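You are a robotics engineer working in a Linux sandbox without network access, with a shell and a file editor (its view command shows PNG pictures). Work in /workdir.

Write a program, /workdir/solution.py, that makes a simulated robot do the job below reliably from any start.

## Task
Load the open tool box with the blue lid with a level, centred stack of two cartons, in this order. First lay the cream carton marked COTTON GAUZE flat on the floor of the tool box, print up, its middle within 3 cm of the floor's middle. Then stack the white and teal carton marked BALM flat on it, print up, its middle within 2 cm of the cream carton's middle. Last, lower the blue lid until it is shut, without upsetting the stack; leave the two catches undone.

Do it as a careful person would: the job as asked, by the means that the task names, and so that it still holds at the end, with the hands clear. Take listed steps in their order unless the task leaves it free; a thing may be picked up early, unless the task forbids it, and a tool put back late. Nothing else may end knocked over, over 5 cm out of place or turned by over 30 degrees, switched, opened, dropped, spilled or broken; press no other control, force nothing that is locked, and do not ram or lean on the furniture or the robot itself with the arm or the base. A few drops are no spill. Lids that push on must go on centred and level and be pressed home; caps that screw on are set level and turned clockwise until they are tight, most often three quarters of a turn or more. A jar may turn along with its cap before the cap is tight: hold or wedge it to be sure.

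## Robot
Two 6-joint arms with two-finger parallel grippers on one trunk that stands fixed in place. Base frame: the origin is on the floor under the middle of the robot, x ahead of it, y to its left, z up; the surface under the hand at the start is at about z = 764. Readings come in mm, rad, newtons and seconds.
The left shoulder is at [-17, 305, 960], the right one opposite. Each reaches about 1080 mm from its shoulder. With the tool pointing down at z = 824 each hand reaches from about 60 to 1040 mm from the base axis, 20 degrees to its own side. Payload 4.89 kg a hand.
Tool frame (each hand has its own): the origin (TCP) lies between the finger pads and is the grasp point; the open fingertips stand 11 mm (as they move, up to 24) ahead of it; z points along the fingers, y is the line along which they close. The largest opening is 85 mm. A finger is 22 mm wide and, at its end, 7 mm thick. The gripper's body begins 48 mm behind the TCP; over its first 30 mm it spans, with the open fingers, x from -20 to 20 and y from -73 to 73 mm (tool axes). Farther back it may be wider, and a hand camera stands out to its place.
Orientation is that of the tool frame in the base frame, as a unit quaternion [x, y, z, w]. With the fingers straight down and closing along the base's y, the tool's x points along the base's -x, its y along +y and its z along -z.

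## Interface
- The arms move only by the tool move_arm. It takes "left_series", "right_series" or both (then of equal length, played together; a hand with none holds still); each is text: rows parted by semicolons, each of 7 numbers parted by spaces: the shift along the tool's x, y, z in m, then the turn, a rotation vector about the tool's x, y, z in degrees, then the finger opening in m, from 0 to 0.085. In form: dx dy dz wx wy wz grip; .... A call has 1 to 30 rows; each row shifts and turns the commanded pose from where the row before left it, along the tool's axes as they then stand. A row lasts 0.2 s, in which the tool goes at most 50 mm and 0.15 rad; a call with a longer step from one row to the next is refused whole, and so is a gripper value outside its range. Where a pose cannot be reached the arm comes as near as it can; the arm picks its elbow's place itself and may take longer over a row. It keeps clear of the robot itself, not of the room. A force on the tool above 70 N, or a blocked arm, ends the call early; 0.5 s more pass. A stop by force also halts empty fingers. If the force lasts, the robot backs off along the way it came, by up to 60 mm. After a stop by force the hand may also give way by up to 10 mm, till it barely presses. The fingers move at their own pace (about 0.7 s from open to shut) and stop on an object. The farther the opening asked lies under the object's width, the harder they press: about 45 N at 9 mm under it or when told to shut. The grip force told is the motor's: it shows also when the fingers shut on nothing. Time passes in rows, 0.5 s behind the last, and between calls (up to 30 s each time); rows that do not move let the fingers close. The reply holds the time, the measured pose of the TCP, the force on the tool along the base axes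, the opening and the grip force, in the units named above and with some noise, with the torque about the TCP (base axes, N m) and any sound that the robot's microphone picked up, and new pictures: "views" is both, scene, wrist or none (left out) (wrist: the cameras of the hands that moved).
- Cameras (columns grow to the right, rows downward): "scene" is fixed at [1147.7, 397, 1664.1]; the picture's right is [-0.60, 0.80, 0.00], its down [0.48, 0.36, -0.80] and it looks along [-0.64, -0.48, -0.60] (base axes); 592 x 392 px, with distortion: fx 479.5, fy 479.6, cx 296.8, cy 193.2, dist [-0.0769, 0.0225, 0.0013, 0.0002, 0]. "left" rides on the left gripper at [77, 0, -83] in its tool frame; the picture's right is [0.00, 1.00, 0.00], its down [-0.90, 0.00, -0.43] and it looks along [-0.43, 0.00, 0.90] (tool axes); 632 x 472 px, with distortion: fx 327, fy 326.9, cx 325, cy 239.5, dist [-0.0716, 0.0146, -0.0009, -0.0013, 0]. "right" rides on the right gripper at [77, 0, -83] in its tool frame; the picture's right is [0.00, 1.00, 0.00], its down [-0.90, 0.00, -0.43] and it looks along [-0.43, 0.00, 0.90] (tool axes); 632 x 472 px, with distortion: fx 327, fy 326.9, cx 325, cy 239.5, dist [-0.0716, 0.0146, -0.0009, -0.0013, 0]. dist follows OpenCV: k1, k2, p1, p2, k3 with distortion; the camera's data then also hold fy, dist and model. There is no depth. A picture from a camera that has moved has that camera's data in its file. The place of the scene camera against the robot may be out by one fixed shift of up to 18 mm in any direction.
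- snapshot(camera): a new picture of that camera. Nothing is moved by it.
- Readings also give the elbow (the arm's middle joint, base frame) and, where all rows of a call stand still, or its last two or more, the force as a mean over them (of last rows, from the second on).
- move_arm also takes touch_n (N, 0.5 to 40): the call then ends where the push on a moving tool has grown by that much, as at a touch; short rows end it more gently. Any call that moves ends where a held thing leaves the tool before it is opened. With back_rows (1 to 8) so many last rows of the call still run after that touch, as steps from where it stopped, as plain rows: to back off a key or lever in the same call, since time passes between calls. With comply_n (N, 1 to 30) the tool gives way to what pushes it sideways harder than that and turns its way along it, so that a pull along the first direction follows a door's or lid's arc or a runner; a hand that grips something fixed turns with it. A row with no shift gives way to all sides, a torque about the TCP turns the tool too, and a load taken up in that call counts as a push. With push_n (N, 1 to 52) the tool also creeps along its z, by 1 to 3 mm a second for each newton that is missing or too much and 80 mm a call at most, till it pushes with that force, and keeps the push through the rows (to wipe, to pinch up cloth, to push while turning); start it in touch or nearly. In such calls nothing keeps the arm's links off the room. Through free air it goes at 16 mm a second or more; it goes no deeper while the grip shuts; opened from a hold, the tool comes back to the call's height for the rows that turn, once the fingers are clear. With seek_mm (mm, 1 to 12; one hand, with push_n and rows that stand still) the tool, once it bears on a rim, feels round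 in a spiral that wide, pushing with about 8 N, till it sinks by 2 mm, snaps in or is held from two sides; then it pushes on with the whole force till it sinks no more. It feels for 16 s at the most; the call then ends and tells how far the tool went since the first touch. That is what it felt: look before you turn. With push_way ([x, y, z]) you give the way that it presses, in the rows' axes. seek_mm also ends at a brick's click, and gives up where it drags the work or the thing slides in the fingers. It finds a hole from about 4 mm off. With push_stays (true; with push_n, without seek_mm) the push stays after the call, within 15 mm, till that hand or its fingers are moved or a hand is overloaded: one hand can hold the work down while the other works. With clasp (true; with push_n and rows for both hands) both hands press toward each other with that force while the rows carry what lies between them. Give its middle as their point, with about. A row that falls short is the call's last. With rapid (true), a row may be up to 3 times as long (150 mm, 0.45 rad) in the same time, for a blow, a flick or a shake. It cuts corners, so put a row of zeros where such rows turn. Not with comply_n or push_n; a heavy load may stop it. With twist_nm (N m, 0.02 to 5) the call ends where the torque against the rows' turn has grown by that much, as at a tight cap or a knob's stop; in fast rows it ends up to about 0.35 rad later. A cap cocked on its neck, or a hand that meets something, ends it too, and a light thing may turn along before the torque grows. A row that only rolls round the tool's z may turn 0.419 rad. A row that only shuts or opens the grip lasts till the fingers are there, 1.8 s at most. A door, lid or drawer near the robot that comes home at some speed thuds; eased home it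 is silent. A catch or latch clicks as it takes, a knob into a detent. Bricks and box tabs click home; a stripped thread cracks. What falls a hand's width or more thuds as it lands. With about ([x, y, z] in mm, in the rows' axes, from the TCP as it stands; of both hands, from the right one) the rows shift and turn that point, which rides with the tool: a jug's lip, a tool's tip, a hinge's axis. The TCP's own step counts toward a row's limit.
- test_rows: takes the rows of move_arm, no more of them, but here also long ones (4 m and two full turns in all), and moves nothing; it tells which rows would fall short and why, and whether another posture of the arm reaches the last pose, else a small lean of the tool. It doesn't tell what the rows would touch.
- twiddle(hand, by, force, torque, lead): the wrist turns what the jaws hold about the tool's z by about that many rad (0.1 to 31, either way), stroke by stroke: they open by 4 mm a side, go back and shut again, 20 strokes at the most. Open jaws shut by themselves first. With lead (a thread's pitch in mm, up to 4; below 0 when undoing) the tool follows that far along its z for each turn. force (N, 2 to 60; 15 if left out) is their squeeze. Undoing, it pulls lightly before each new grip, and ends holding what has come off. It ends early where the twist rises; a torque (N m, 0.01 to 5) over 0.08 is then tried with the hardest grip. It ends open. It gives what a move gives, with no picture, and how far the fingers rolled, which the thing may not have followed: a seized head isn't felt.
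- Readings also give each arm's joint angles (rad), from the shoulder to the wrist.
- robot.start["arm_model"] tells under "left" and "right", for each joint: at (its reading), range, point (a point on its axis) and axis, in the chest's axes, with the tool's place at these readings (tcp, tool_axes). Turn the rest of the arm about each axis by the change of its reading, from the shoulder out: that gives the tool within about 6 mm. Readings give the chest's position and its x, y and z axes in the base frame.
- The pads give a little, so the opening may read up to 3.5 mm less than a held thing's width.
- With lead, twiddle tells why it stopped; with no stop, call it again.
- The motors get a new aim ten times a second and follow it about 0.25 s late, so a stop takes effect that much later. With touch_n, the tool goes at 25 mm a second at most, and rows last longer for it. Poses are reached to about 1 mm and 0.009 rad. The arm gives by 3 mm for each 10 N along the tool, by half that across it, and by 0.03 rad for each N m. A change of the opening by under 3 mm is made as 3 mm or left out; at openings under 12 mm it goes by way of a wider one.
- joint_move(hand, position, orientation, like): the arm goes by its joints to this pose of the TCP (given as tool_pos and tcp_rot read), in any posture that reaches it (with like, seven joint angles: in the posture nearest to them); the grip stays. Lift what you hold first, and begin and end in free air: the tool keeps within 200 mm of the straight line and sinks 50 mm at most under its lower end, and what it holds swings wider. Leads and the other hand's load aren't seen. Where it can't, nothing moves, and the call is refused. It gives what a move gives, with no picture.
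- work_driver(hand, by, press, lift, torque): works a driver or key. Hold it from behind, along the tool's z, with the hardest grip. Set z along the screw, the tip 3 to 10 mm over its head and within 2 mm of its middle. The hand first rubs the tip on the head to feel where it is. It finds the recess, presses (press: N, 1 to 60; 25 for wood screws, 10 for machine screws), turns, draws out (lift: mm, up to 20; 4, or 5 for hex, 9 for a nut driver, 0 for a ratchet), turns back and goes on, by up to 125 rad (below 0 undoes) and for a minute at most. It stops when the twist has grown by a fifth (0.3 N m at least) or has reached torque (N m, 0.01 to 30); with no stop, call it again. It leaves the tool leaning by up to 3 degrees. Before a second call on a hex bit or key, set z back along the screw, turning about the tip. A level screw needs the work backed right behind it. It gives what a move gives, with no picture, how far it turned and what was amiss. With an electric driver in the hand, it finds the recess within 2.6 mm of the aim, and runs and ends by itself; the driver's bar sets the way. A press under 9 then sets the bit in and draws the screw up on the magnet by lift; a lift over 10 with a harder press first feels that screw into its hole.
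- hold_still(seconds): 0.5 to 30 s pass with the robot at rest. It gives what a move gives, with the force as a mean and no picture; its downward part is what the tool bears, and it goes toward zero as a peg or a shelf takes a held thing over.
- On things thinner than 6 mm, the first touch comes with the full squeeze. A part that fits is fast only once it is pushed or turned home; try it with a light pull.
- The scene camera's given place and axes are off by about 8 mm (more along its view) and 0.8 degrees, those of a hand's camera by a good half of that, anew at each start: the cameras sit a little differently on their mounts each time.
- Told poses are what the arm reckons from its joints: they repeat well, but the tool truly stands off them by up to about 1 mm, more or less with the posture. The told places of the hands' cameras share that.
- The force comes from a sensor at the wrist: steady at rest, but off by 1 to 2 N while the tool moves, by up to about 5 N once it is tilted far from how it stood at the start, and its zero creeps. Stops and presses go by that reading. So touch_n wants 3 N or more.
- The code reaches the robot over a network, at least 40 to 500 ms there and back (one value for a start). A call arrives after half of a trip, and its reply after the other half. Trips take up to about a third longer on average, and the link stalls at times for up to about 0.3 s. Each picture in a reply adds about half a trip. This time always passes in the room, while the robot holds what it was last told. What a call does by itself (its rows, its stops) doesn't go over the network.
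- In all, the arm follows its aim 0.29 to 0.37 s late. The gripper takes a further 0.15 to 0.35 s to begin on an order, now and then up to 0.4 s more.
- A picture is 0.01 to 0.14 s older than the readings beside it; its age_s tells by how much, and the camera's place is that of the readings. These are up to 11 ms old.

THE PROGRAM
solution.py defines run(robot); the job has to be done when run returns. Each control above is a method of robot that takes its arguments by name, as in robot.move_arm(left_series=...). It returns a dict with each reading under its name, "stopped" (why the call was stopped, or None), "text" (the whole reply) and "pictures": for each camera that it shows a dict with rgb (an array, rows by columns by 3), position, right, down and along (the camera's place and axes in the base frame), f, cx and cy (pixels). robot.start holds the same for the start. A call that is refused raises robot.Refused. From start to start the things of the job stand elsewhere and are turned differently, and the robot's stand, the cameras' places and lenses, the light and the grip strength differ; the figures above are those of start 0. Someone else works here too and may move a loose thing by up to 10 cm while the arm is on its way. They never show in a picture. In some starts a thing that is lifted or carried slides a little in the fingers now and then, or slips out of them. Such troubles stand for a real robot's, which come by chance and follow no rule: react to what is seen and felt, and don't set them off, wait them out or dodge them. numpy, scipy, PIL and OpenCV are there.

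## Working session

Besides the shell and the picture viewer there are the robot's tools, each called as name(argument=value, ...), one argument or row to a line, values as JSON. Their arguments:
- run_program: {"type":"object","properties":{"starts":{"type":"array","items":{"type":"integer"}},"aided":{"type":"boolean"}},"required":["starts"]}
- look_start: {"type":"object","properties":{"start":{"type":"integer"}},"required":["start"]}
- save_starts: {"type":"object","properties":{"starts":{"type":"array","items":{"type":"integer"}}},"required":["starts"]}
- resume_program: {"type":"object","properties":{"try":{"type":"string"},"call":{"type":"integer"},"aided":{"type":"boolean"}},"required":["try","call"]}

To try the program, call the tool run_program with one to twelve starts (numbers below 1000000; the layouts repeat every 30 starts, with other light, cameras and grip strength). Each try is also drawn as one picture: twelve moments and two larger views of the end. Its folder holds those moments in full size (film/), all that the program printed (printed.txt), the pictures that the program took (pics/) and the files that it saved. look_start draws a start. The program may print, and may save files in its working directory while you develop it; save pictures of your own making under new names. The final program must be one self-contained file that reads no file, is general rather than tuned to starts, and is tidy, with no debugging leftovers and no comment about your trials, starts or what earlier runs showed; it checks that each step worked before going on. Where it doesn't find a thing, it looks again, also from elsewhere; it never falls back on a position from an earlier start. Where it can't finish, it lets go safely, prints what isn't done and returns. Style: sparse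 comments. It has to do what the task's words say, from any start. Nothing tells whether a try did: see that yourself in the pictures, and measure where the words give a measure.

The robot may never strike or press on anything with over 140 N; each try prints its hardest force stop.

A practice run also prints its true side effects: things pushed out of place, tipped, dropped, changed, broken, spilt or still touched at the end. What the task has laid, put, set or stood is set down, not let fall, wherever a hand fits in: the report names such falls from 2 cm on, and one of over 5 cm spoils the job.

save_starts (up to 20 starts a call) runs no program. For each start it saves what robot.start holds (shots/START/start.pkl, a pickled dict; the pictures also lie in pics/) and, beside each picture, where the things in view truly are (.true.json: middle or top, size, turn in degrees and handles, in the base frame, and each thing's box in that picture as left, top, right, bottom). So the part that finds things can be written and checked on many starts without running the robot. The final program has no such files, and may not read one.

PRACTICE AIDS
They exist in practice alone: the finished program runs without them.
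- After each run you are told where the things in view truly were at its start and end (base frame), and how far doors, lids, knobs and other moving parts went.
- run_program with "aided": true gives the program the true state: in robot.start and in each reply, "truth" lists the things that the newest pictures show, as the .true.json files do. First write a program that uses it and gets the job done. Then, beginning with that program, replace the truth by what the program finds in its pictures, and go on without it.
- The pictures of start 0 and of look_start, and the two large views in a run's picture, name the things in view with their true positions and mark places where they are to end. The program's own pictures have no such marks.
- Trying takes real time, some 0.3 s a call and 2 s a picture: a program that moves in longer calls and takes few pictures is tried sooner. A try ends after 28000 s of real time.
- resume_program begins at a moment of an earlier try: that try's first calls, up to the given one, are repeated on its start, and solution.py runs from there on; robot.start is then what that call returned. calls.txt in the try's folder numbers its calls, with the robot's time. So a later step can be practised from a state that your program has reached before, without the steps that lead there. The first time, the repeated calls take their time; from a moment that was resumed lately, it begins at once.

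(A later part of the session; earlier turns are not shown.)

```bash
cd /workdir; cat > tab.py <<'E'
import json,pickle,glob,sys,numpy as np
for s in range(40):
    d=pickle.load(open(f'shots/{s}/start.pkl','rb'))
    T={}
    for c in ['scene','left','right']:
        for t in json.load(open(f'shots/{s}/pics/000_{c}.true.json'))['things']:
            T.setdefault(t['name'],t); T[t['name']].setdefault('in',[]).append(c[0])
    print(s,'L',d['left_tool_pos'],'R',d['right_tool_pos'],d['left_tcp_rot'],d['right_tcp_rot'],'chest',d['chest position'],'cam',d['pictures']['scene']['position'],d['pictures']['scene']['f'],d['pictures']['left']['f'])
    for n,t in sorted(T.items()):
        print('    ',{k:v for k,v in t.items() if k not in('box','moves')})
E
python3 tab.py | head -150
```

```text
0 L [385.9, 41.6, 1203.5] R [413.2, -233.0, 1257.6] [0.0, 1.0, 0.0, 0.0] [0.0, 1.0, 0.0, 0.0] chest [-0.1, 0.1, 960.0] cam [1147.7  397.  1664.1] 479.5 327.0
     {'name': 'balm box', 'centre': [265.0, 250.0, 784.0], 'size': [115.0, 62.0, 40.0], 'yaw': -90.0, 'tilt': 0, 'foot_top_z': [764.0, 804.0], 'in': ['s', 'l', 'r']}
     {'name': 'gauze box', 'centre': [273.0, 6.0, 786.0], 'size': [130.0, 72.0, 45.0], 'yaw': -90.0, 'tilt': 0, 'foot_top_z': [764.0, 809.0], 'in': ['s', 'l', 'r']}
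     {'name': 'right tool box catch', 'centre': [599.0, -78.0, 855.0], 'handles': [[602.0, -62.0, 846.0]], 'axis': [-0.98, 0.19, 0.0], 'pivot': [594.0, -105.0, 867.0], 'now': 100.0, 'shut_open': [0.0, 100.0], 'in': ['s', 'l', 'r']}
     {'name': 'tool box', 'top': [684.0, -231.0, 768.0], 'size': [374.0, 182.0], 'yaw': 169.0, 'in': ['s', 'l', 'r']}
     {'name': 'tool box lid', 'centre': [651.0, -403.0, 983.0], 'handles': [[653.0, -395.0, 1093.0]], 'axis': [0.98, -0.19, 0.0], 'pivot': [664.0, -335.0, 888.0], 'now': 105.0, 'shut_open': [0.0, 105.0], 'in': ['s', 'l', 'r']}
1 L [520.6, 208.1, 1203.6] R [521.0, -205.5, 1203.7] [0.0, 1.0, 0.0, 0.0] [0.0, 1.0, 0.0, 0.0] chest [0.0, 0.3, 959.9] cam [1195.5  -52.4 1733.1] 396.0 327.0
     {'name': 'balm box', 'centre': [292.0, 37.0, 784.0], 'size': [115.0, 62.0, 40.0], 'yaw': -90.0, 'tilt': 0, 'foot_top_z': [764.0, 804.0], 'in': ['s', 'l', 'r']}
     {'name': 'gauze box', 'centre': [437.0, 80.0, 786.0], 'size': [130.0, 72.0, 45.0], 'yaw': -90.0, 'tilt': 0, 'foot_top_z': [764.0, 809.0], 'in': ['s', 'l', 'r']}
     {'name': 'right tool box catch', 'centre': [649.0, 43.0, 855.0], 'handles': [[649.0, 60.0, 846.0]], 'axis': [-1.0, 0.03, 0.0], 'pivot': [648.0, 16.0, 867.0], 'now': 100.0, 'shut_open': [0.0, 100.0], 'in': ['s', 'l', 'r']}
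     {'name': 'tool box', 'top': [757.0, -94.0, 768.0], 'size': [374.0, 182.0], 'yaw': 178.0, 'in': ['s', 'l', 'r']}
     {'name': 'tool box lid', 'centre': [752.0, -269.0, 983.0], 'handles': [[753.0, -261.0, 1093.0]], 'axis': [1.0, -0.03, 0.0], 'pivot': [754.0, -200.0, 888.0], 'now': 105.0, 'shut_open': [0.0, 105.0], 'in': ['s', 'l', 'r']}
2 L [369.2, 119.9, 1259.3] R [352.6, -161.6, 1308.7] [0.0, 1.0, 0.0, 0.0] [0.0, 1.0, 0.002, 0.0] chest [-0.0, 0.0, 959.8] cam [ 721.3  667.2 1563.2] 465.6 327.0
     {'name': 'balm box', 'centre': [339.0, 25.0, 784.0], 'size': [115.0, 62.0, 40.0], 'yaw': -90.0, 'tilt': 0, 'foot_top_z': [764.0, 804.0], 'in': ['s', 'l', 'r']}
     {'name': 'gauze box', 'centre': [419.0, -19.0, 786.0], 'size': [130.0, 72.0, 45.0], 'yaw': -90.0, 'tilt': 0, 'foot_top_z': [764.0, 809.0], 'in': ['s', 'l', 'r']}
     {'name': 'tool box', 'top': [750.0, -90.0, 768.0], 'size': [374.0, 182.0], 'yaw': 180.0, 'in': ['s', 'l', 'r']}
     {'name': 'tool box lid', 'centre': [750.0, -265.0, 983.0], 'handles': [[750.0, -257.0, 1093.0]], 'axis': [1.0, 0.0, 0.0], 'pivot': [750.0, -196.0, 888.0], 'now': 105.0, 'shut_open': [0.0, 105.0], 'in': ['s', 'l', 'r']}
3 L [424.8, 210.6, 1259.9] R [354.0, -159.6, 1293.8] [0.0, 1.0, -0.001, 0.002] [-0.001, 1.0, 0.0, 0.001] chest [0.0, -0.1, 960.1] cam [ 978.5  421.4 1829.9] 446.6 327.0
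     {'name': 'balm box', 'centre': [436.0, 424.0, 784.0], 'size': [115.0, 62.0, 40.0], 'yaw': -90.0, 'tilt': 0, 'foot_top_z': [764.0, 804.0], 'in': ['s', 'l', 'r']}
     {'name': 'gauze box', 'centre': [360.0, -74.0, 786.0], 'size': [130.0, 72.0, 45.0], 'yaw': -90.0, 'tilt': 0, 'foot_top_z': [764.0, 809.0], 'in': ['s', 'l', 'r']}
     {'name': 'right tool box catch', 'centre': [562.0, 158.0, 855.0], 'handles': [[564.0, 174.0, 846.0]], 'axis': [-0.99, 0.14, 0.0], 'pivot': [558.0, 131.0, 867.0], 'now': 100.0, 'shut_open': [0.0, 100.0], 'in': ['s', 'l', 'r']}
     {'name': 'tool box', 'top': [654.0, 9.0, 768.0], 'size': [374.0, 182.0], 'yaw': 172.0, 'in': ['s', 'l', 'r']}
     {'name': 'tool box lid', 'centre': [629.0, -164.0, 983.0], 'handles': [[630.0, -156.0, 1093.0]], 'axis': [0.99, -0.14, 0.0], 'pivot': [639.0, -96.0, 888.0], 'now': 105.0, 'shut_open': [0.0, 105.0], 'in': ['s', 'l', 'r']}
4 L [494.4, 264.4, 1234.7] R [372.3, -108.6, 1262.1] [0.0, 1.0, 0.0, 0.0] [0.0, 1.0, 0.001, 0.001] chest [0.0, -0.0, 960.0] cam [1180.3  -51.5 1511.9] 352.0 327.0
     {'name': 'balm box', 'centre': [266.0, 46.0, 784.0], 'size': [115.0, 62.0, 40.0], 'yaw': -90.0, 'tilt': 0, 'foot_top_z': [764.0, 804.0], 'in': ['s', 'l', 'r']}
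     {'name': 'gauze box', 'centre': [280.0, 192.0, 786.0], 'size': [130.0, 72.0, 45.0], 'yaw': -90.0, 'tilt': 0, 'foot_top_z': [764.0, 809.0], 'in': ['s', 'l', 'r']}
     {'name': 'right tool box catch', 'centre': [468.0, 124.0, 855.0], 'handles': [[468.0, 140.0, 846.0]], 'axis': [-1.0, 0.0, 0.0], 'pivot': [468.0, 96.0, 867.0], 'now': 100.0, 'shut_open': [0.0, 100.0], 'in': ['s', 'l', 'r']}
     {'name': 'tool box', 'top': [580.0, -11.0, 768.0], 'size': [374.0, 182.0], 'yaw': 180.0, 'in': ['s', 'l', 'r']}
     {'name': 'tool box lid', 'centre': [580.0, -186.0, 983.0], 'handles': [[580.0, -178.0, 1093.0]], 'axis': [1.0, 0.0, 0.0], 'pivot': [580.0, -117.0, 888.0], 'now': 105.0, 'shut_open': [0.0, 105.0], 'in': ['s', 'l', 'r']}
5 L [368.4, 121.6, 1268.2] R [365.6, -129.8, 1298.0] [0.0, 1.0, 0.0, 0.0] [0.0, 1.0, 0.0, 0.0] chest [-0.1, 0.2, 960.0] cam [ -65.3  964.4 1769.9] 489.3 327.0
     {'name': 'balm box', 'centre': [288.0, 302.0, 784.0], 'size': [115.0, 62.0, 40.0], 'yaw': -90.0, 'tilt': 0, 'foot_top_z': [764.0, 804.0], 'in': ['s', 'l', 'r']}
     {'name': 'gauze box', 'centre': [443.0, -105.0, 786.0], 'size': [130.0, 72.0, 45.0], 'yaw': -90.0, 'tilt': 0, 'foot_top_z': [764.0, 809.0], 'in': ['s', 'l', 'r']}
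     {'name': 'tool box lid', 'centre': [488.0, -34.0, 983.0], 'handles': [[495.0, -34.0, 1093.0]], 'axis': [-0.07, -1.0, 0.0], 'pivot': [556.0, -38.0, 888.0], 'now': 105.0, 'shut_open': [0.0, 105.0], 'in': ['s', 'l', 'r']}
6 L [405.1, 246.7, 1288.1] R [454.6, -134.6, 1231.6] [0.0, 1.0, 0.001, 0.001] [-0.001, 1.0, 0.0, 0.0] chest [-0.1, 0.1, 960.1] cam [1172.5  598.1 2110.2] 489.3 327.0
     {'name': 'balm box', 'centre': [348.0, 441.0, 784.0], 'size': [115.0, 62.0, 40.0], 'yaw': -90.0, 'tilt': 0, 'foot_top_z': [764.0, 804.0], 'in': ['s', 'l', 'r']}
     {'name': 'gauze box', 'centre': [283.0, -84.0, 786.0], 'size': [130.0, 72.0, 45.0], 'yaw': -90.0, 'tilt': 0, 'foot_top_z': [764.0, 809.0], 'in': ['s', 'l', 'r']}
     {'name': 'tool box', 'top': [686.0, 4.0, 768.0], 'size': [374.0, 182.0], 'yaw': 174.0, 'in': ['s', 'l', 'r']}
     {'name': 'tool box lid', 'centre': [669.0, -170.0, 983.0], 'handles': [[670.0, -162.0, 1093.0]], 'axis': [1.0, -0.1, 0.0], 'pivot': [676.0, -102.0, 888.0], 'now': 105.0, 'shut_open': [0.0, 105.0], 'in': ['s', 'l', 'r']}
7 L [323.4, 215.4, 1308.8] R [366.2, -128.0, 1294.9] [0.001, 1.0, 0.001, -0.001] [0.0, 1.0, 0.0, 0.0] chest [0.0, -0.0, 960.1] cam [ 988.1  522.4 1790.6] 480.4 327.0
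     {'name': 'balm box', 'centre': [346.0, 299.0, 784.0], 'size': [115.0, 62.0, 40.0], 'yaw': -90.0, 'tilt': 0, 'foot_top_z': [764.0, 804.0], 'in': ['s', 'l', 'r']}
     {'name': 'gauze box', 'centre': [266.0, 218.0, 786.0], 'size': [130.0, 72.0, 45.0], 'yaw': -90.0, 'tilt': 0, 'foot_top_z': [764.0, 809.0], 'in': ['s', 'l', 'r']}
     {'name': 'tool box', 'top': [751.0, -74.0, 768.0], 'size': [374.0, 182.0], 'yaw': 175.0, 'in': ['s', 'l', 'r']}
     {'name': 'tool box lid', 'centre': [737.0, -248.0, 983.0], 'handles': [[738.0, -241.0, 1093.0]], 'axis': [1.0, -0.08, 0.0], 'pivot': [743.0, -180.0, 888.0], 'now': 105.0, 'shut_open': [0.0, 105.0], 'in': ['s', 'l', 'r']}
8 L [428.5, 202.6, 1243.3] R [447.9, -157.3, 1202.9] [0.0, 1.0, 0.0, 0.0] [0.002, 1.0, 0.001, 0.001] chest [0.1, -0.0, 960.0] cam [1207.4  125.5 1702.2] 379.9 327.0
     {'name': 'balm box', 'centre': [267.0, 209.0, 784.0], 'size': [115.0, 62.0, 40.0], 'yaw': -90.0, 'tilt': 0, 'foot_top_z': [764.0, 804.0], 'in': ['s', 'l', 'r']}
     {'name': 'gauze box', 'centre': [461.0, -60.0, 786.0], 'size': [130.0, 72.0, 45.0], 'yaw': -90.0, 'tilt': 0, 'foot_top_z': [764.0, 809.0], 'in': ['s', 'l', 'r']}
     {'name': 'tool box', 'top': [750.0, -40.0, 768.0], 'size': [374.0, 182.0], 'yaw': 180.0, 'in': ['s', 'l', 'r']}
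     {'name': 'tool box lid', 'centre': [750.0, -215.0, 983.0], 'handles': [[750.0, -207.0, 1093.0]], 'axis': [1.0, 0.0, 0.0], 'pivot': [750.0, -146.0, 888.0], 'now': 105.0, 'shut_open': [0.0, 105.0], 'in': ['s', 'l', 'r']}
9 L [385.8, 40.7, 1277.2] R [359.6, -309.4, 1307.5] [0.0, 1.0, 0.0, 0.0] [0.0, 1.0, 0.0, 0.0] chest [0.1, -0.1, 960.0] cam [1087.8  706.3 2023.5] 489.3 327.0
     {'name': 'balm box', 'centre': [497.0, 221.0, 784.0], 'size': [115.0, 62.0, 40.0], 'yaw': -90.0, 'tilt': 0, 'foot_top_z': [764.0, 804.0], 'in': ['s', 'l', 'r']}
     {'name': 'gauze box', 'centre': [302.0, -126.0, 786.0], 'size': [130.0, 72.0, 45.0], 'yaw': -90.0, 'tilt': 0, 'foot_top_z': [764.0, 809.0], 'in': ['s', 'l', 'r']}
     {'name': 'tool box', 'top': [713.0, -253.0, 768.0], 'size': [374.0, 182.0], 'yaw': 165.0, 'in': ['s', 'l', 'r']}
     {'name': 'tool box lid', 'centre': [667.0, -421.0, 983.0], 'handles': [[669.0, -414.0, 1093.0]], 'axis': [0.96, -0.26, 0.0], 'pivot': [685.0, -355.0, 888.0], 'now': 105.0, 'shut_open': [0.0, 105.0], 'in': ['s', 'l', 'r']}
10 L [338.8, 189.2, 1320.5] R [448.6, -153.8, 1241.7] [0.0, 1.0, 0.0, 0.0] [0.0, 1.0, 0.0, 0.0] chest [0.1, 0.1, 960.0] cam [1189.3 -369.  1613.5] 304.3 327.0
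     {'name': 'balm box', 'centre': [328.0, 240.0, 784.0], 'size': [115.0, 62.0, 40.0], 'yaw': -90.0, 'tilt': 0, 'foot_top_z': [764.0, 804.0], 'in': ['s', 'l', 'r']}
     {'name': 'gauze box', 'centre': [369.0, 71.0, 786.0], 'size': [130.0, 72.0, 45.0], 'yaw': -90.0, 'tilt': 0, 'foot_top_z': [764.0, 809.0], 'in': ['s', 'l', 'r']}
     {'name': 'left tool box catch', 'centre': [540.0, -131.0, 855.0], 'handles': [[534.0, -146.0, 846.0]], 'axis': [0.92, -0.39, 0.0], 'pivot': [551.0, -106.0, 867.0], 'now': 100.0, 'shut_open': [0.0, 100.0], 'in': ['s', 'l', 'r']}
     {'name': 'tool box', 'top': [696.0, -51.0, 768.0], 'size': [374.0, 182.0], 'yaw': -23.0, 'in': ['s', 'l', 'r']}
     {'name': 'tool box lid', 'centre': [765.0, 109.0, 983.0], 'handles': [[762.0, 102.0, 1093.0]], 'axis': [-0.92, 0.39, 0.0], 'pivot': [738.0, 46.0, 888.0], 'now': 105.0, 'shut_open': [0.0, 105.0], 'in': ['s', 'l', 'r']}
11 L [525.7, 344.6, 1223.6] R [378.0, -87.7, 1239.1] [0.001, 1.0, 0.0, 0.0] [-0.001, 1.0, 0.0, 0.001] chest [-0.1, -0.0, 960.2] cam [1087.3  -45.5 1849.6] 489.3 327.0
     {'name': 'balm box', 'centre': [394.0, 474.0, 784.0], 'size': [115.0, 62.0, 40.0], 'yaw': -90.0, 'tilt': 0, 'foot_top_z': [764.0, 804.0], 'in': ['s', 'l', 'r']}
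     {'name': 'gauze box', 'centre': [428.0, 61.0, 786.0], 'size': [130.0, 72.0, 45.0], 'yaw': -90.0, 'tilt': 0, 'foot_top_z': [764.0, 809.0], 'in': ['s', 'l', 'r']}
     {'name': 'tool box', 'top': [750.0, -40.0, 768.0], 'size': [374.0, 182.0], 'yaw': 180.0, 'in': ['s', 'l', 'r']}
     {'name': 'tool box lid', 'centre': [750.0, -215.0, 983.0], 'handles': [[750.0, -207.0, 1093.0]], 'axis': [1.0, 0.0, 0.0], 'pivot': [750.0, -146.0, 888.0], 'now': 105.0, 'shut_open': [0.0, 105.0], 'in': ['s', 'l', 'r']}
12 L [367.4, 125.0, 1298.6] R [439.8, -178.1, 1229.4] [0.0, 1.0, 0.0, 0.0] [-0.001, 1.0, 0.0, 0.001] chest [-0.1, 0.1, 960.1] cam [1047.3  662.9 1579.5] 475.0 327.0
     {'name': 'balm box', 'centre': [352.0, 380.0, 784.0], 'size': [115.0, 62.0, 40.0], 'yaw': -90.0, 'tilt': 0, 'foot_top_z': [764.0, 804.0], 'in': ['s', 'l', 'r']}
     {'name': 'gauze box', 'centre': [283.0, -55.0, 786.0], 'size': [130.0, 72.0, 45.0], 'yaw': -90.0, 'tilt': 0, 'foot_top_z': [764.0, 809.0], 'in': ['s', 'l', 'r']}
     {'name': 'tool box', 'top': [614.0, -35.0, 768.0], 'size': [374.0, 182.0], 'yaw': -169.0, 'in': ['s', 'l', 'r']}
     {'name': 'tool box lid', 'centre': [649.0, -206.0, 983.0], 'handles': [[647.0, -199.0, 1093.0]], 'axis': [0.98, 0.2, 0.0], 'pivot': [635.0, -139.0, 888.0], 'now': 105.0, 'shut_open': [0.0, 105.0], 'in': ['s', 'l', 'r']}
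13 L [365.2, 130.9, 1309.7] R [404.7, -247.1, 1265.5] [0.0, 1.0, 0.0, 0.0] [0.0, 1.0, 0.0, 0.001] chest [-0.0, 0.1, 960.2] cam [1211.7  -39.9 1733.8] 342.5 327.0
     {'name': 'balm box', 'centre': [271.0, 143.0, 784.0], 'size': [115.0, 62.0, 40.0], 'yaw': -90.0, 'tilt': 0, 'foot_top_z': [764.0, 804.0], 'in': ['s', 'l', 'r']}
     {'name': 'gauze box', 'centre': [380.0, -136.0, 786.0], 'size': [130.0, 72.0, 45.0], 'yaw': -90.0, 'tilt': 0, 'foot_top_z': [764.0, 809.0], 'in': ['s', 'l', 'r']}
     {'name': 'tool box', 'top': [770.0, -77.0, 768.0], 'size': [374.0, 182.0], 'yaw': -177.0, 'in': ['s', 'l', 'r']}
     {'name': 'tool box lid', 'centre': [780.0, -252.0, 983.0], 'handles': [[779.0, -244.0, 1093.0]], 'axis': [1.0, 0.06, 0.0], 'pivot': [776.0, -183.0, 888.0], 'now': 105.0, 'shut_open': [0.0, 105.0], 'in': ['s', 'l', 'r']}
14 L [442.2, 170.4, 1249.6] R [354.3, -158.7, 1320.7] [0.001, 1.0, 0.0, -0.001] [0.0, 1.0, 0.002, 0.001] chest [0.1, -0.1, 960.0] cam [ 588.8  775.6 1664.2] 417.5 327.0
     {'name': 'balm box', 'centre': [339.0, 216.0, 784.0], 'size': [115.0, 62.0, 40.0], 'yaw': -90.0, 'tilt': 0, 'foot_top_z': [764.0, 804.0], 'in': ['s', 'l', 'r']}
     {'name': 'gauze box', 'centre': [292.0, -109.0, 786.0], 'size': [130.0, 72.0, 45.0], 'yaw': -90.0, 'tilt': 0, 'foot_top_z': [764.0, 809.0], 'in': ['s', 'l', 'r']}
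     {'name': 'right tool box catch', 'centre': [514.0, 23.0, 855.0], 'handles': [[508.0, 38.0, 846.0]], 'axis': [-0.94, -0.33, 0.0], 'pivot': [523.0, -3.0, 867.0], 'now': 100.0, 'shut_open': [0.0, 100.0], 'in': ['s', 'l', 'r']}
     {'name': 'tool box', 'top': [664.0, -67.0, 768.0], 'size': [374.0, 182.0], 'yaw': -161.0, 'in': ['s', 'l', 'r']}
     {'name': 'tool box lid', 'centre': [722.0, -232.0, 983.0], 'handles': [[719.0, -224.0, 1093.0]], 'axis': [0.94, 0.33, 0.0], 'pivot': [699.0, -167.0, 888.0], 'now': 105.0, 'shut_open': [0.0, 105.0], 'in': ['s', 'l', 'r']}
15 L [422.1, 216.1, 1261.5] R [369.5, -118.3, 1303.4] [0.001, 1.0, 0.0, 0.0] [0.0, 1.0, 0.0, 0.0] chest [0.2, 0.1, 960.1] cam [1220.2  193.1 1550.3] 359.3 327.0
     {'name': 'balm box', 'centre': [276.0, 147.0, 784.0], 'size': [115.0, 62.0, 40.0], 'yaw': -90.0, 'tilt': 0, 'foot_top_z': [764.0, 804.0], 'in': ['s', 'l', 'r']}
     {'name': 'gauze box', 'centre': [269.0, -67.0, 786.0], 'size': [130.0, 72.0, 45.0], 'yaw': -90.0, 'tilt': 0, 'foot_top_z': [764.0, 809.0], 'in': ['s', 'l', 'r']}
     {'name': 'right tool box catch', 'centre': [513.0, 121.0, 855.0], 'handles': [[510.0, 137.0, 846.0]], 'axis': [-0.99, -0.17, 0.0], 'pivot': [517.0, 94.0, 867.0], 'now': 100.0, 'shut_open': [0.0, 100.0], 'in': ['s', 'l', 'r']}
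     {'name': 'tool box', 'top': [646.0, 8.0, 768.0], 'size': [374.0, 182.0], 'yaw': -170.0, 'in': ['s', 'l', 'r']}
     {'name': 'tool box lid', 'centre': [676.0, -164.0, 983.0], 'handles': [[675.0, -157.0, 1093.0]], 'axis': [0.99, 0.17, 0.0], 'pivot': [664.0, -97.0, 888.0], 'now': 105.0, 'shut_open': [0.0, 105.0], 'in': ['s', 'l', 'r']}
16 L [367.9, 124.4, 1308.4] R [409.6, -238.6, 1278.6] [0.0, 1.0, 0.0, 0.0] [0.0, 1.0, 0.0, 0.0] chest [0.0, 0.1, 960.2] cam [1111.4 -169.9 1815.3] 344.3 327.0
     {'name': 'balm box', 'centre': [283.0, 236.0, 784.0], 'size': [115.0, 62.0, 40.0], 'yaw': -90.0, 'tilt': 0, 'foot_top_z': [764.0, 804.0], 'in': ['s', 'l', 'r']}
     {'name': 'gauze box', 'centre': [327.0, -151.0, 786.0], 'size': [130.0, 72.0, 45.0], 'yaw': -90.0, 'tilt': 0, 'foot_top_z': [764.0, 809.0], 'in': ['s', 'l', 'r']}
     {'name': 'tool box', 'top': [750.0, -140.0, 768.0], 'size': [374.0, 182.0], 'yaw': 180.0, 'in': ['s', 'l', 'r']}
     {'name': 'tool box lid', 'centre': [750.0, -315.0, 983.0], 'handles': [[750.0, -307.0, 1093.0]], 'axis': [1.0, 0.0, 0.0], 'pivot': [750.0, -246.0, 888.0], 'now': 105.0, 'shut_open': [0.0, 105.0], 'in': ['s', 'l', 'r']}
17 L [429.9, 200.1, 1273.2] R [373.6, -105.5, 1249.6] [0.0, 1.0, 0.0, 0.0] [0.0, 1.0, 0.0, -0.001] chest [0.1, 0.1, 960.0] cam [ 381.2  867.  1568.4] 366.3 327.0
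     {'name': 'balm box', 'centre': [254.0, 294.0, 784.0], 'size': [115.0, 62.0, 40.0], 'yaw': -90.0, 'tilt': 0, 'foot_top_z': [764.0, 804.0], 'in': ['s', 'l', 'r']}
     {'name': 'gauze box', 'centre': [322.0, 76.0, 786.0], 'size': [130.0, 72.0, 45.0], 'yaw': -90.0, 'tilt': 0, 'foot_top_z': [764.0, 809.0], 'in': ['s', 'l', 'r']}
     {'name': 'tool box', 'top': [666.0, -65.0, 768.0], 'size': [374.0, 182.0], 'yaw': 173.0, 'in': ['s', 'l', 'r']}
     {'name': 'tool box lid', 'centre': [645.0, -238.0, 983.0], 'handles': [[646.0, -231.0, 1093.0]], 'axis': [0.99, -0.12, 0.0], 'pivot': [653.0, -170.0, 888.0], 'now': 105.0, 'shut_open': [0.0, 105.0], 'in': ['s', 'l', 'r']}
18 L [524.3, 198.3, 1203.7] R [483.2, -284.7, 1245.8] [0.0, 1.0, 0.0, 0.0] [0.001, 1.0, 0.001, -0.001] chest [-0.1, -0.1, 960.0] cam [1260.3   88.  1793.5] 395.8 327.0
     {'name': 'balm box', 'centre': [342.0, 250.0, 784.0], 'size': [115.0, 62.0, 40.0], 'yaw': -90.0, 'tilt': 0, 'foot_top_z': [764.0, 804.0], 'in': ['s', 'l', 'r']}
     {'name': 'gauze box', 'centre': [444.0, -26.0, 786.0], 'size': [130.0, 72.0, 45.0], 'yaw': -90.0, 'tilt': 0, 'foot_top_z': [764.0, 809.0], 'in': ['s', 'l', 'r']}
     {'name': 'right tool box catch', 'centre': [745.0, 41.0, 855.0], 'handles': [[747.0, 58.0, 846.0]], 'axis': [-0.99, 0.15, 0.0], 'pivot': [741.0, 14.0, 867.0], 'now': 100.0, 'shut_open': [0.0, 100.0], 'in': ['s', 'l', 'r']}
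     {'name': 'tool box', 'top': [836.0, -108.0, 768.0], 'size': [374.0, 182.0], 'yaw': 172.0, 'in': ['s', 'l', 'r']}
     {'name': 'tool box lid', 'centre': [810.0, -281.0, 983.0], 'handles': [[812.0, -273.0, 1093.0]], 'axis': [0.99, -0.15, 0.0], 'pivot': [820.0, -213.0, 888.0], 'now': 105.0, 'shut_open': [0.0, 105.0], 'in': ['s', 'l', 'r']}
19 L [438.5, 182.7, 1264.5] R [462.6, -106.9, 1203.1] [-0.001, 1.0, 0.0, 0.001] [0.001, 1.0, 0.0, 0.0] chest [-0.1, 0.2, 960.0] cam [ 733.3  778.2 1832.6] 384.2 327.0
     {'name': 'balm box', 'centre': [353.0, 470.0, 784.0], 'size': [115.0, 62.0, 40.0], 'yaw': -90.0, 'tilt': 0, 'foot_top_z': [764.0, 804.0], 'in': ['s', 'l', 'r']}
     {'name': 'gauze box', 'centre': [336.0, 18.0, 786.0], 'size': [130.0, 72.0, 45.0], 'yaw': -90.0, 'tilt': 0, 'foot_top_z': [764.0, 809.0], 'in': ['s', 'l', 'r']}
     {'name': 'right tool box catch', 'centre': [620.0, 124.0, 855.0], 'handles': [[627.0, 139.0, 846.0]], 'axis': [-0.9, 0.44, 0.0], 'pivot': [608.0, 99.0, 867.0], 'now': 100.0, 'shut_open': [0.0, 100.0], 'in': ['s', 'l', 'r']}
     {'name': 'tool box', 'top': [661.0, -46.0, 768.0], 'size': [374.0, 182.0], 'yaw': 154.0, 'in': ['s', 's', 'l', 'l', 'r', 'r']}
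     {'name': 'tool box lid', 'centre': [584.0, -203.0, 983.0], 'handles': [[588.0, -196.0, 1093.0]], 'axis': [0.9, -0.44, 0.0], 'pivot': [614.0, -141.0, 888.0], 'now': 105.0, 'shut_open': [0.0, 105.0], 'in': ['s', 'l', 'r']}
20 L [377.9, 88.8, 1245.5] R [469.7, -306.0, 1233.0] [0.0, 1.0, 0.0, 0.0] [0.0, 1.0, 0.0, 0.0] chest [-0.1, -0.1, 959.9] cam [1004.   577.8 1627.5] 452.8 327.0
     {'name': 'balm box', 'centre': [357.0, 375.0, 784.0], 'size': [115.0, 62.0, 40.0], 'yaw': -90.0, 'tilt': 0, 'foot_top_z': [764.0, 804.0], 'in': ['s', 'l', 'r']}
     {'name': 'gauze box', 'centre': [355.0, -168.0, 786.0], 'size': [130.0, 72.0, 45.0], 'yaw': -90.0, 'tilt': 0, 'foot_top_z': [764.0, 809.0], 'in': ['s', 'l', 'r']}
     {'name': 'right tool box catch', 'centre': [502.0, 51.0, 855.0], 'handles': [[501.0, 67.0, 846.0]], 'axis': [-1.0, -0.08, 0.0], 'pivot': [504.0, 23.0, 867.0], 'now': 100.0, 'shut_open': [0.0, 100.0], 'in': ['s', 'l', 'r']}
     {'name': 'tool box', 'top': [625.0, -74.0, 768.0], 'size': [374.0, 182.0], 'yaw': -175.0, 'in': ['s', 'l', 'r']}
     {'name': 'tool box lid', 'centre': [640.0, -248.0, 983.0], 'handles': [[639.0, -240.0, 1093.0]], 'axis': [1.0, 0.08, 0.0], 'pivot': [634.0, -180.0, 888.0], 'now': 105.0, 'shut_open': [0.0, 105.0], 'in': ['s', 'l', 'r']}
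21 L [377.3, 92.2, 1293.6] R [347.3, -172.8, 1289.2] [0.0, 1.0, 0.0, 0.0] [0.0, 1.0, 0.002, 0.001] chest [-0.1, -0.1, 959.9] cam [ 594.5 -760.8 1738.5] 409.7 327.0
     {'name': 'balm box', 'centre': [341.0, 202.0, 784.0], 'size': [115.0, 62.0, 40.0], 'yaw': -90.0, 'tilt': 0, 'foot_top_z': [764.0, 804.0], 'in': ['s', 'l', 'r']}
     {'name': 'gauze box', 'centre': [279.0, 22.0, 786.0], 'size': [130.0, 72.0, 45.0], 'yaw': -90.0, 'tilt': 0, 'foot_top_z': [764.0, 809.0], 'in': ['s', 'l', 'r']}
     {'name': 'tool box', 'top': [660.0, -153.0, 768.0], 'size': [374.0, 182.0], 'yaw': -30.0, 'in': ['s', 'l', 'r']}
     {'name': 'tool box lid', 'centre': [747.0, -2.0, 983.0], 'handles': [[743.0, -8.0, 1093.0]], 'axis': [-0.87, 0.5, 0.0], 'pivot': [713.0, -61.0, 888.0], 'now': 105.0, 'shut_open': [0.0, 105.0], 'in': ['s', 'l', 'r']}
22 L [387.1, 28.2, 1264.6] R [350.7, -318.2, 1319.1] [0.0, 1.0, 0.0, 0.0] [0.0, 1.0, -0.001, -0.001] chest [-0.0, 0.1, 960.1] cam [1046.9  185.9 1841.3] 411.8 327.0
     {'name': 'balm box', 'centre': [325.0, 253.0, 784.0], 'size': [115.0, 62.0, 40.0], 'yaw': -90.0, 'tilt': 0, 'foot_top_z': [764.0, 804.0], 'in': ['s', 'l', 'r']}
     {'name': 'gauze box', 'centre': [361.0, -214.0, 786.0], 'size': [130.0, 72.0, 45.0], 'yaw': -90.0, 'tilt': 0, 'foot_top_z': [764.0, 809.0], 'in': ['s', 'l', 'r']}
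     {'name': 'tool box', 'top': [700.0, -200.0, 768.0], 'size': [374.0, 182.0], 'yaw': 175.0, 'in': ['s', 'l', 'r']}
     {'name': 'tool box lid', 'centre': [684.0, -374.0, 983.0], 'handles': [[685.0, -366.0, 1093.0]], 'axis': [1.0, -0.09, 0.0], 'pivot': [691.0, -306.0, 888.0], 'now': 105.0, 'shut_open': [0.0, 105.0], 'in': ['s', 'l', 'r']}
23 L [496.8, 259.6, 1225.0] R [450.4, -148.5, 1223.9] [0.0, 1.0, 0.0, 0.0] [0.001, 1.0, 0.0, 0.0] chest [-0.2, 0.2, 959.9] cam [1275.2   47.5 1629.3] 371.4 327.0
     {'name': 'balm box', 'centre': [430.0, 475.0, 784.0], 'size': [115.0, 62.0, 40.0], 'yaw': -90.0, 'tilt': 0, 'foot_top_z': [764.0, 804.0], 'in': ['s', 'l', 'r']}
     {'name': 'gauze box', 'centre': [293.0, -35.0, 786.0], 'size': [130.0, 72.0, 45.0], 'yaw': -90.0, 'tilt': 0, 'foot_top_z': [764.0, 809.0], 'in': ['s', 'l', 'r']}
     {'name': 'right tool box catch', 'centre': [584.0, 125.0, 855.0], 'handles': [[585.0, 141.0, 846.0]], 'axis': [-1.0, 0.05, 0.0], 'pivot': [583.0, 98.0, 867.0], 'now': 100.0, 'shut_open': [0.0, 100.0], 'in': ['s', 'l', 'r']}
     {'name': 'tool box', 'top': [689.0, -15.0, 768.0], 'size': [374.0, 182.0], 'yaw': 177.0, 'in': ['s', 'l', 'r']}
     {'name': 'tool box lid', 'centre': [680.0, -189.0, 983.0], 'handles': [[681.0, -182.0, 1093.0]], 'axis': [1.0, -0.05, 0.0], 'pivot': [684.0, -121.0, 888.0], 'now': 105.0, 'shut_open': [0.0, 105.0], 'in': ['s', 'l', 'r']}
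24 L [437.8, 181.2, 1258.0] R [351.0, -165.6, 1298.6] [0.0, 1.0, 0.0, 0.0] [0.0, 1.0, 0.002, 0.0] chest [-0.0, -0.1, 960.0] cam [1085.5  204.2 1793.1] 457.2 327.0
     {'name': 'balm box', 'centre': [314.0, 202.0, 784.0], 'size': [115.0, 62.0, 40.0], 'yaw': -90.0, 'tilt': 0, 'foot_top_z': [764.0, 804.0], 'in': ['s', 'l', 'r']}
     {'name': 'gauze box', 'centre': [423.0, -120.0, 786.0], 'size': [130.0, 72.0, 45.0], 'yaw': -90.0, 'tilt': 0, 'foot_top_z': [764.0, 809.0], 'in': ['s', 'l', 'r']}
     {'name': 'tool box', 'top': [750.0, -90.0, 768.0], 'size': [374.0, 182.0], 'yaw': 180.0, 'in': ['s', 'l', 'r']}
     {'name': 'tool box lid', 'centre': [750.0, -265.0, 983.0], 'handles': [[750.0, -257.0, 1093.0]], 'axis': [1.0, 0.0, 0.0], 'pivot': [750.0, -196.0, 888.0], 'now': 105.0, 'shut_open': [0.0, 105.0], 'in': ['s', 'l', 'r']}
25 L [350.3, 167.0, 1328.1] R [365.7, -129.8, 1257.9] [0.0, 1.0, 0.001, 0.0] [0.0, 1.0, 0.0, -0.001] chest [0.1, -0.1, 959.9] cam [1039.3   92.1 1850. ] 474.0 327.0
     {'name': 'balm box', 'centre': [432.0, 160.0, 784.0], 'size': [115.0, 62.0, 40.0], 'yaw': -90.0, 'tilt': 0, 'foot_top_z': [764.0, 804.0], 'in': ['s', 'l', 'r']}
     {'name': 'gauze box', 'centre': [286.0, 101.0, 786.0], 'size': [130.0, 72.0, 45.0], 'yaw': -90.0, 'tilt': 0, 'foot_top_z': [764.0, 809.0], 'in': ['s', 'l', 'r']}
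     {'name': 'tool box', 'top': [750.0, -40.0, 768.0], 'size': [374.0, 182.0], 'yaw': 180.0, 'in': ['s', 'l', 'r']}
     {'name': 'tool box lid', 'centre': [750.0, -215.0, 983.0], 'handles': [[750.0, -207.0, 1093.0]], 'axis': [1.0, 0.0, 0.0], 'pivot': [750.0, -146.0, 888.0], 'now': 105.0, 'shut_open': [0.0, 105.0], 'in': ['s', 'l', 'r']}
26 L [343.5, 180.2, 1291.2] R [364.2, -133.9, 1317.9] [0.001, 1.0, 0.0, 0.0] [0.0, 1.0, 0.0, 0.0] chest [-0.0, 0.3, 960.1] cam [ 557.8  648.5 1802.1] 357.9 327.0
     {'name': 'balm box', 'centre': [329.0, 376.0, 784.0], 'size': [115.0, 62.0, 40.0], 'yaw': -90.0, 'tilt': 0, 'foot_top_z': [764.0, 804.0], 'in': ['s', 'l', 'r']}
     {'name': 'gauze box', 'centre': [470.0, 60.0, 786.0], 'size': [130.0, 72.0, 45.0], 'yaw': -90.0, 'tilt': 0, 'foot_top_z': [764.0, 809.0], 'in': ['s', 'l', 'r']}
     {'name': 'tool box', 'top': [705.0, -49.0, 768.0], 'size': [374.0, 182.0], 'yaw': -90.0, 'in': ['s', 'l', 'r']}
     {'name': 'tool box lid', 'centre': [880.0, -49.0, 983.0], 'handles': [[872.0, -49.0, 1093.0]], 'axis': [0.0, 1.0, 0.0], 'pivot': [811.0, -49.0, 888.0], 'now': 105.0, 'shut_open': [0.0, 105.0], 'in': ['s', 'l', 'r']}
27 L [380.1, 76.6, 1249.2] R [348.0, -171.2, 1292.1] [0.0, 1.0, 0.0, -0.001] [0.001, 1.0, 0.0, -0.001] chest [-0.1, -0.1, 959.9] cam [ 772.1  918.5 2073.9] 489.3 327.0
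     {'name': 'balm box', 'centre': [271.0, 257.0, 784.0], 'size': [115.0, 62.0, 40.0], 'yaw': -90.0, 'tilt': 0, 'foot_top_z': [764.0, 804.0], 'in': ['s', 'l', 'r']}
     {'name': 'gauze box', 'centre': [393.0, 3.0, 786.0], 'size': [130.0, 72.0, 45.0], 'yaw': -90.0, 'tilt': 0, 'foot_top_z': [764.0, 809.0], 'in': ['s', 'l', 'r']}
     {'name': 'tool box', 'top': [882.0, -178.0, 768.0], 'size': [374.0, 182.0], 'yaw': 169.0, 'in': ['s', 'l', 'r']}
     {'name': 'tool box lid', 'centre': [849.0, -349.0, 983.0], 'handles': [[850.0, -342.0, 1093.0]], 'axis': [0.98, -0.19, 0.0], 'pivot': [862.0, -282.0, 888.0], 'now': 105.0, 'shut_open': [0.0, 105.0], 'in': ['s', 'l', 'r']}Exception ignored on flushing sys.stdout:
BrokenPipeError: [Errno 32] Broken pipe
```

```bash
cd /workdir; python3 tab.py | tail -n +150 | cut -c1-230 | head -24; cat > mont.py <<'E'
import cv2,numpy as np,sys
def mont(files,cols,out,labels=None,scale=1):
    ims=[cv2.imread(f) if isinstance(f,str) else f for f in files]
    ims=[cv2.resize(i,None,fx=scale,fy=scale,interpolation=cv2.INTER_AREA) for i in ims]
    h=max(i.shape[0] for i in ims);w=max(i.shape[1] for i in ims)
    rows=(len(ims)+cols-1)//cols
    M=np.zeros((rows*h,cols*w,3),np.uint8)
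    for k,i in enumerate(ims):
        i=i.copy()
        if labels: cv2.putText(i,str(labels[k]),(5,20),0,0.7,(0,255,255),2)
        M[k//cols*h:k//cols*h+i.shape[0],k%cols*w:k%cols*w+i.shape[1]]=i
    cv2.imwrite(out,M)
E
python3 -c "
from mont import *
for b in range(2):
    r=range(b*15,b*15+15)
    mont([f'shots/{s}/pics/000_scene.png' for s in r],3,f'/tmp/sc{b}.png',list(r),0.9)
"
```

```text
     {'name': 'tool box lid', 'centre': [849.0, -349.0, 983.0], 'handles': [[850.0, -342.0, 1093.0]], 'axis': [0.98, -0.19, 0.0], 'pivot': [862.0, -282.0, 888.0], 'now': 105.0, 'shut_open': [0.0, 105.0], 'in': ['s', 'l', 'r']}
28 L [376.2, 95.3, 1287.2] R [387.7, -272.9, 1286.2] [0.0, 1.0, 0.0, 0.0] [0.0, 1.0, 0.0, 0.002] chest [0.1, -0.0, 959.8] cam [1192.7   76.5 1700.6] 396.4 327.0
     {'name': 'balm box', 'centre': [440.0, 298.0, 784.0], 'size': [115.0, 62.0, 40.0], 'yaw': -90.0, 'tilt': 0, 'foot_top_z': [764.0, 804.0], 'in': ['s', 'l', 'r']}
     {'name': 'gauze box', 'centre': [329.0, -55.0, 786.0], 'size': [130.0, 72.0, 45.0], 'yaw': -90.0, 'tilt': 0, 'foot_top_z': [764.0, 809.0], 'in': ['s', 'l', 'r']}
     {'name': 'tool box', 'top': [670.0, -153.0, 768.0], 'size': [374.0, 182.0], 'yaw': -179.0, 'in': ['s', 'l', 'r']}
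     {'name': 'tool box lid', 'centre': [672.0, -328.0, 983.0], 'handles': [[672.0, -320.0, 1093.0]], 'axis': [1.0, 0.01, 0.0], 'pivot': [671.0, -259.0, 888.0], 'now': 105.0, 'shut_open': [0.0, 105.0], 'in': ['s', 'l', 'r']}
29 L [362.4, 138.7, 1262.0] R [345.0, -178.4, 1294.0] [0.0, 1.0, 0.0, 0.0] [0.0, 1.0, 0.001, 0.0] chest [0.2, 0.1, 960.1] cam [ 555.9  576.5 1725.6] 460.8 327.0
     {'name': 'balm box', 'centre': [343.0, 56.0, 784.0], 'size': [115.0, 62.0, 40.0], 'yaw': -90.0, 'tilt': 0, 'foot_top_z': [764.0, 804.0], 'in': ['s', 'l', 'r']}
     {'name': 'gauze box', 'centre': [370.0, -85.0, 786.0], 'size': [130.0, 72.0, 45.0], 'yaw': -90.0, 'tilt': 0, 'foot_top_z': [764.0, 809.0], 'in': ['s', 'l', 'r']}
     {'name': 'tool box', 'top': [662.0, -83.0, 768.0], 'size': [374.0, 182.0], 'yaw': 162.0, 'in': ['s', 'l', 'r']}
     {'name': 'tool box lid', 'centre': [609.0, -249.0, 983.0], 'handles': [[612.0, -242.0, 1093.0]], 'axis': [0.95, -0.3, 0.0], 'pivot': [630.0, -184.0, 888.0], 'now': 105.0, 'shut_open': [0.0, 105.0], 'in': ['s', 'l', 'r']}
30 L [383.3, 61.0, 1286.1] R [339.8, -187.3, 1320.9] [0.0, 1.0, 0.0, 0.0] [0.001, 1.0, 0.001, 0.0] chest [-0.0, -0.1, 960.0] cam [ 795.2  846.8 2040.4] 489.3 327.0
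     {'name': 'balm box', 'centre': [265.0, 250.0, 784.0], 'size': [115.0, 62.0, 40.0], 'yaw': -90.0, 'tilt': 0, 'foot_top_z': [764.0, 804.0], 'in': ['s', 'l', 'r']}
     {'name': 'gauze box', 'centre': [273.0, 6.0, 786.0], 'size': [130.0, 72.0, 45.0], 'yaw': -90.0, 'tilt': 0, 'foot_top_z': [764.0, 809.0], 'in': ['s', 'l', 'r']}
     {'name': 'tool box', 'top': [684.0, -231.0, 768.0], 'size': [374.0, 182.0], 'yaw': 169.0, 'in': ['s', 'l', 'r']}
     {'name': 'tool box lid', 'centre': [652.0, -403.0, 983.0], 'handles': [[653.0, -395.0, 1093.0]], 'axis': [0.98, -0.19, 0.0], 'pivot': [664.0, -335.0, 888.0], 'now': 105.0, 'shut_open': [0.0, 105.0], 'in': ['s', 'l', 'r']}
31 L [351.3, 165.0, 1300.6] R [331.2, -201.7, 1324.2] [0.001, 1.0, 0.0, 0.0] [0.0, 1.0, 0.0, -0.001] chest [0.0, -0.1, 960.0] cam [ 574.6  637.4 1661.6] 416.5 327.0
     {'name': 'balm box', 'centre': [292.0, 37.0, 784.0], 'size': [115.0, 62.0, 40.0], 'yaw': -90.0, 'tilt': 0, 'foot_top_z': [764.0, 804.0], 'in': ['s', 'l', 'r']}
     {'name': 'gauze box', 'centre': [437.0, 80.0, 786.0], 'size': [130.0, 72.0, 45.0], 'yaw': -90.0, 'tilt': 0, 'foot_top_z': [764.0, 809.0], 'in': ['s', 'l', 'r']}
     {'name': 'tool box', 'top': [757.0, -94.0, 768.0], 'size': [374.0, 182.0], 'yaw': 178.0, 'in': ['s', 'l', 'r']}
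     {'name': 'tool box lid', 'centre': [752.0, -269.0, 983.0], 'handles': [[753.0, -261.0, 1093.0]], 'axis': [1.0, -0.03, 0.0], 'pivot': [754.0, -200.0, 888.0], 'now': 105.0, 'shut_open': [0.0, 105.0], 'in': ['s', 'l', 'r']}
32 L [371.0, 113.3, 1290.8] R [325.9, -209.4, 1328.4] [0.0, 1.0, 0.0, 0.0] [0.001, 1.0, 0.001, -0.001] chest [-0.2, 0.0, 959.9] cam [ 492.5  548.7 1717.5] 431.0 327.0
     {'name': 'balm box', 'centre': [339.0, 25.0, 784.0], 'size': [115.0, 62.0, 40.0], 'yaw': -90.0, 'tilt': 0, 'foot_top_z': [764.0, 804.0], 'in': ['s', 'l', 'r']}
     {'name': 'gauze box', 'centre': [419.0, -19.0, 786.0], 'size': [130.0, 72.0, 45.0], 'yaw': -90.0, 'tilt': 0, 'foot_top_z': [764.0, 809.0], 'in': ['s', 'l', 'r']}
```

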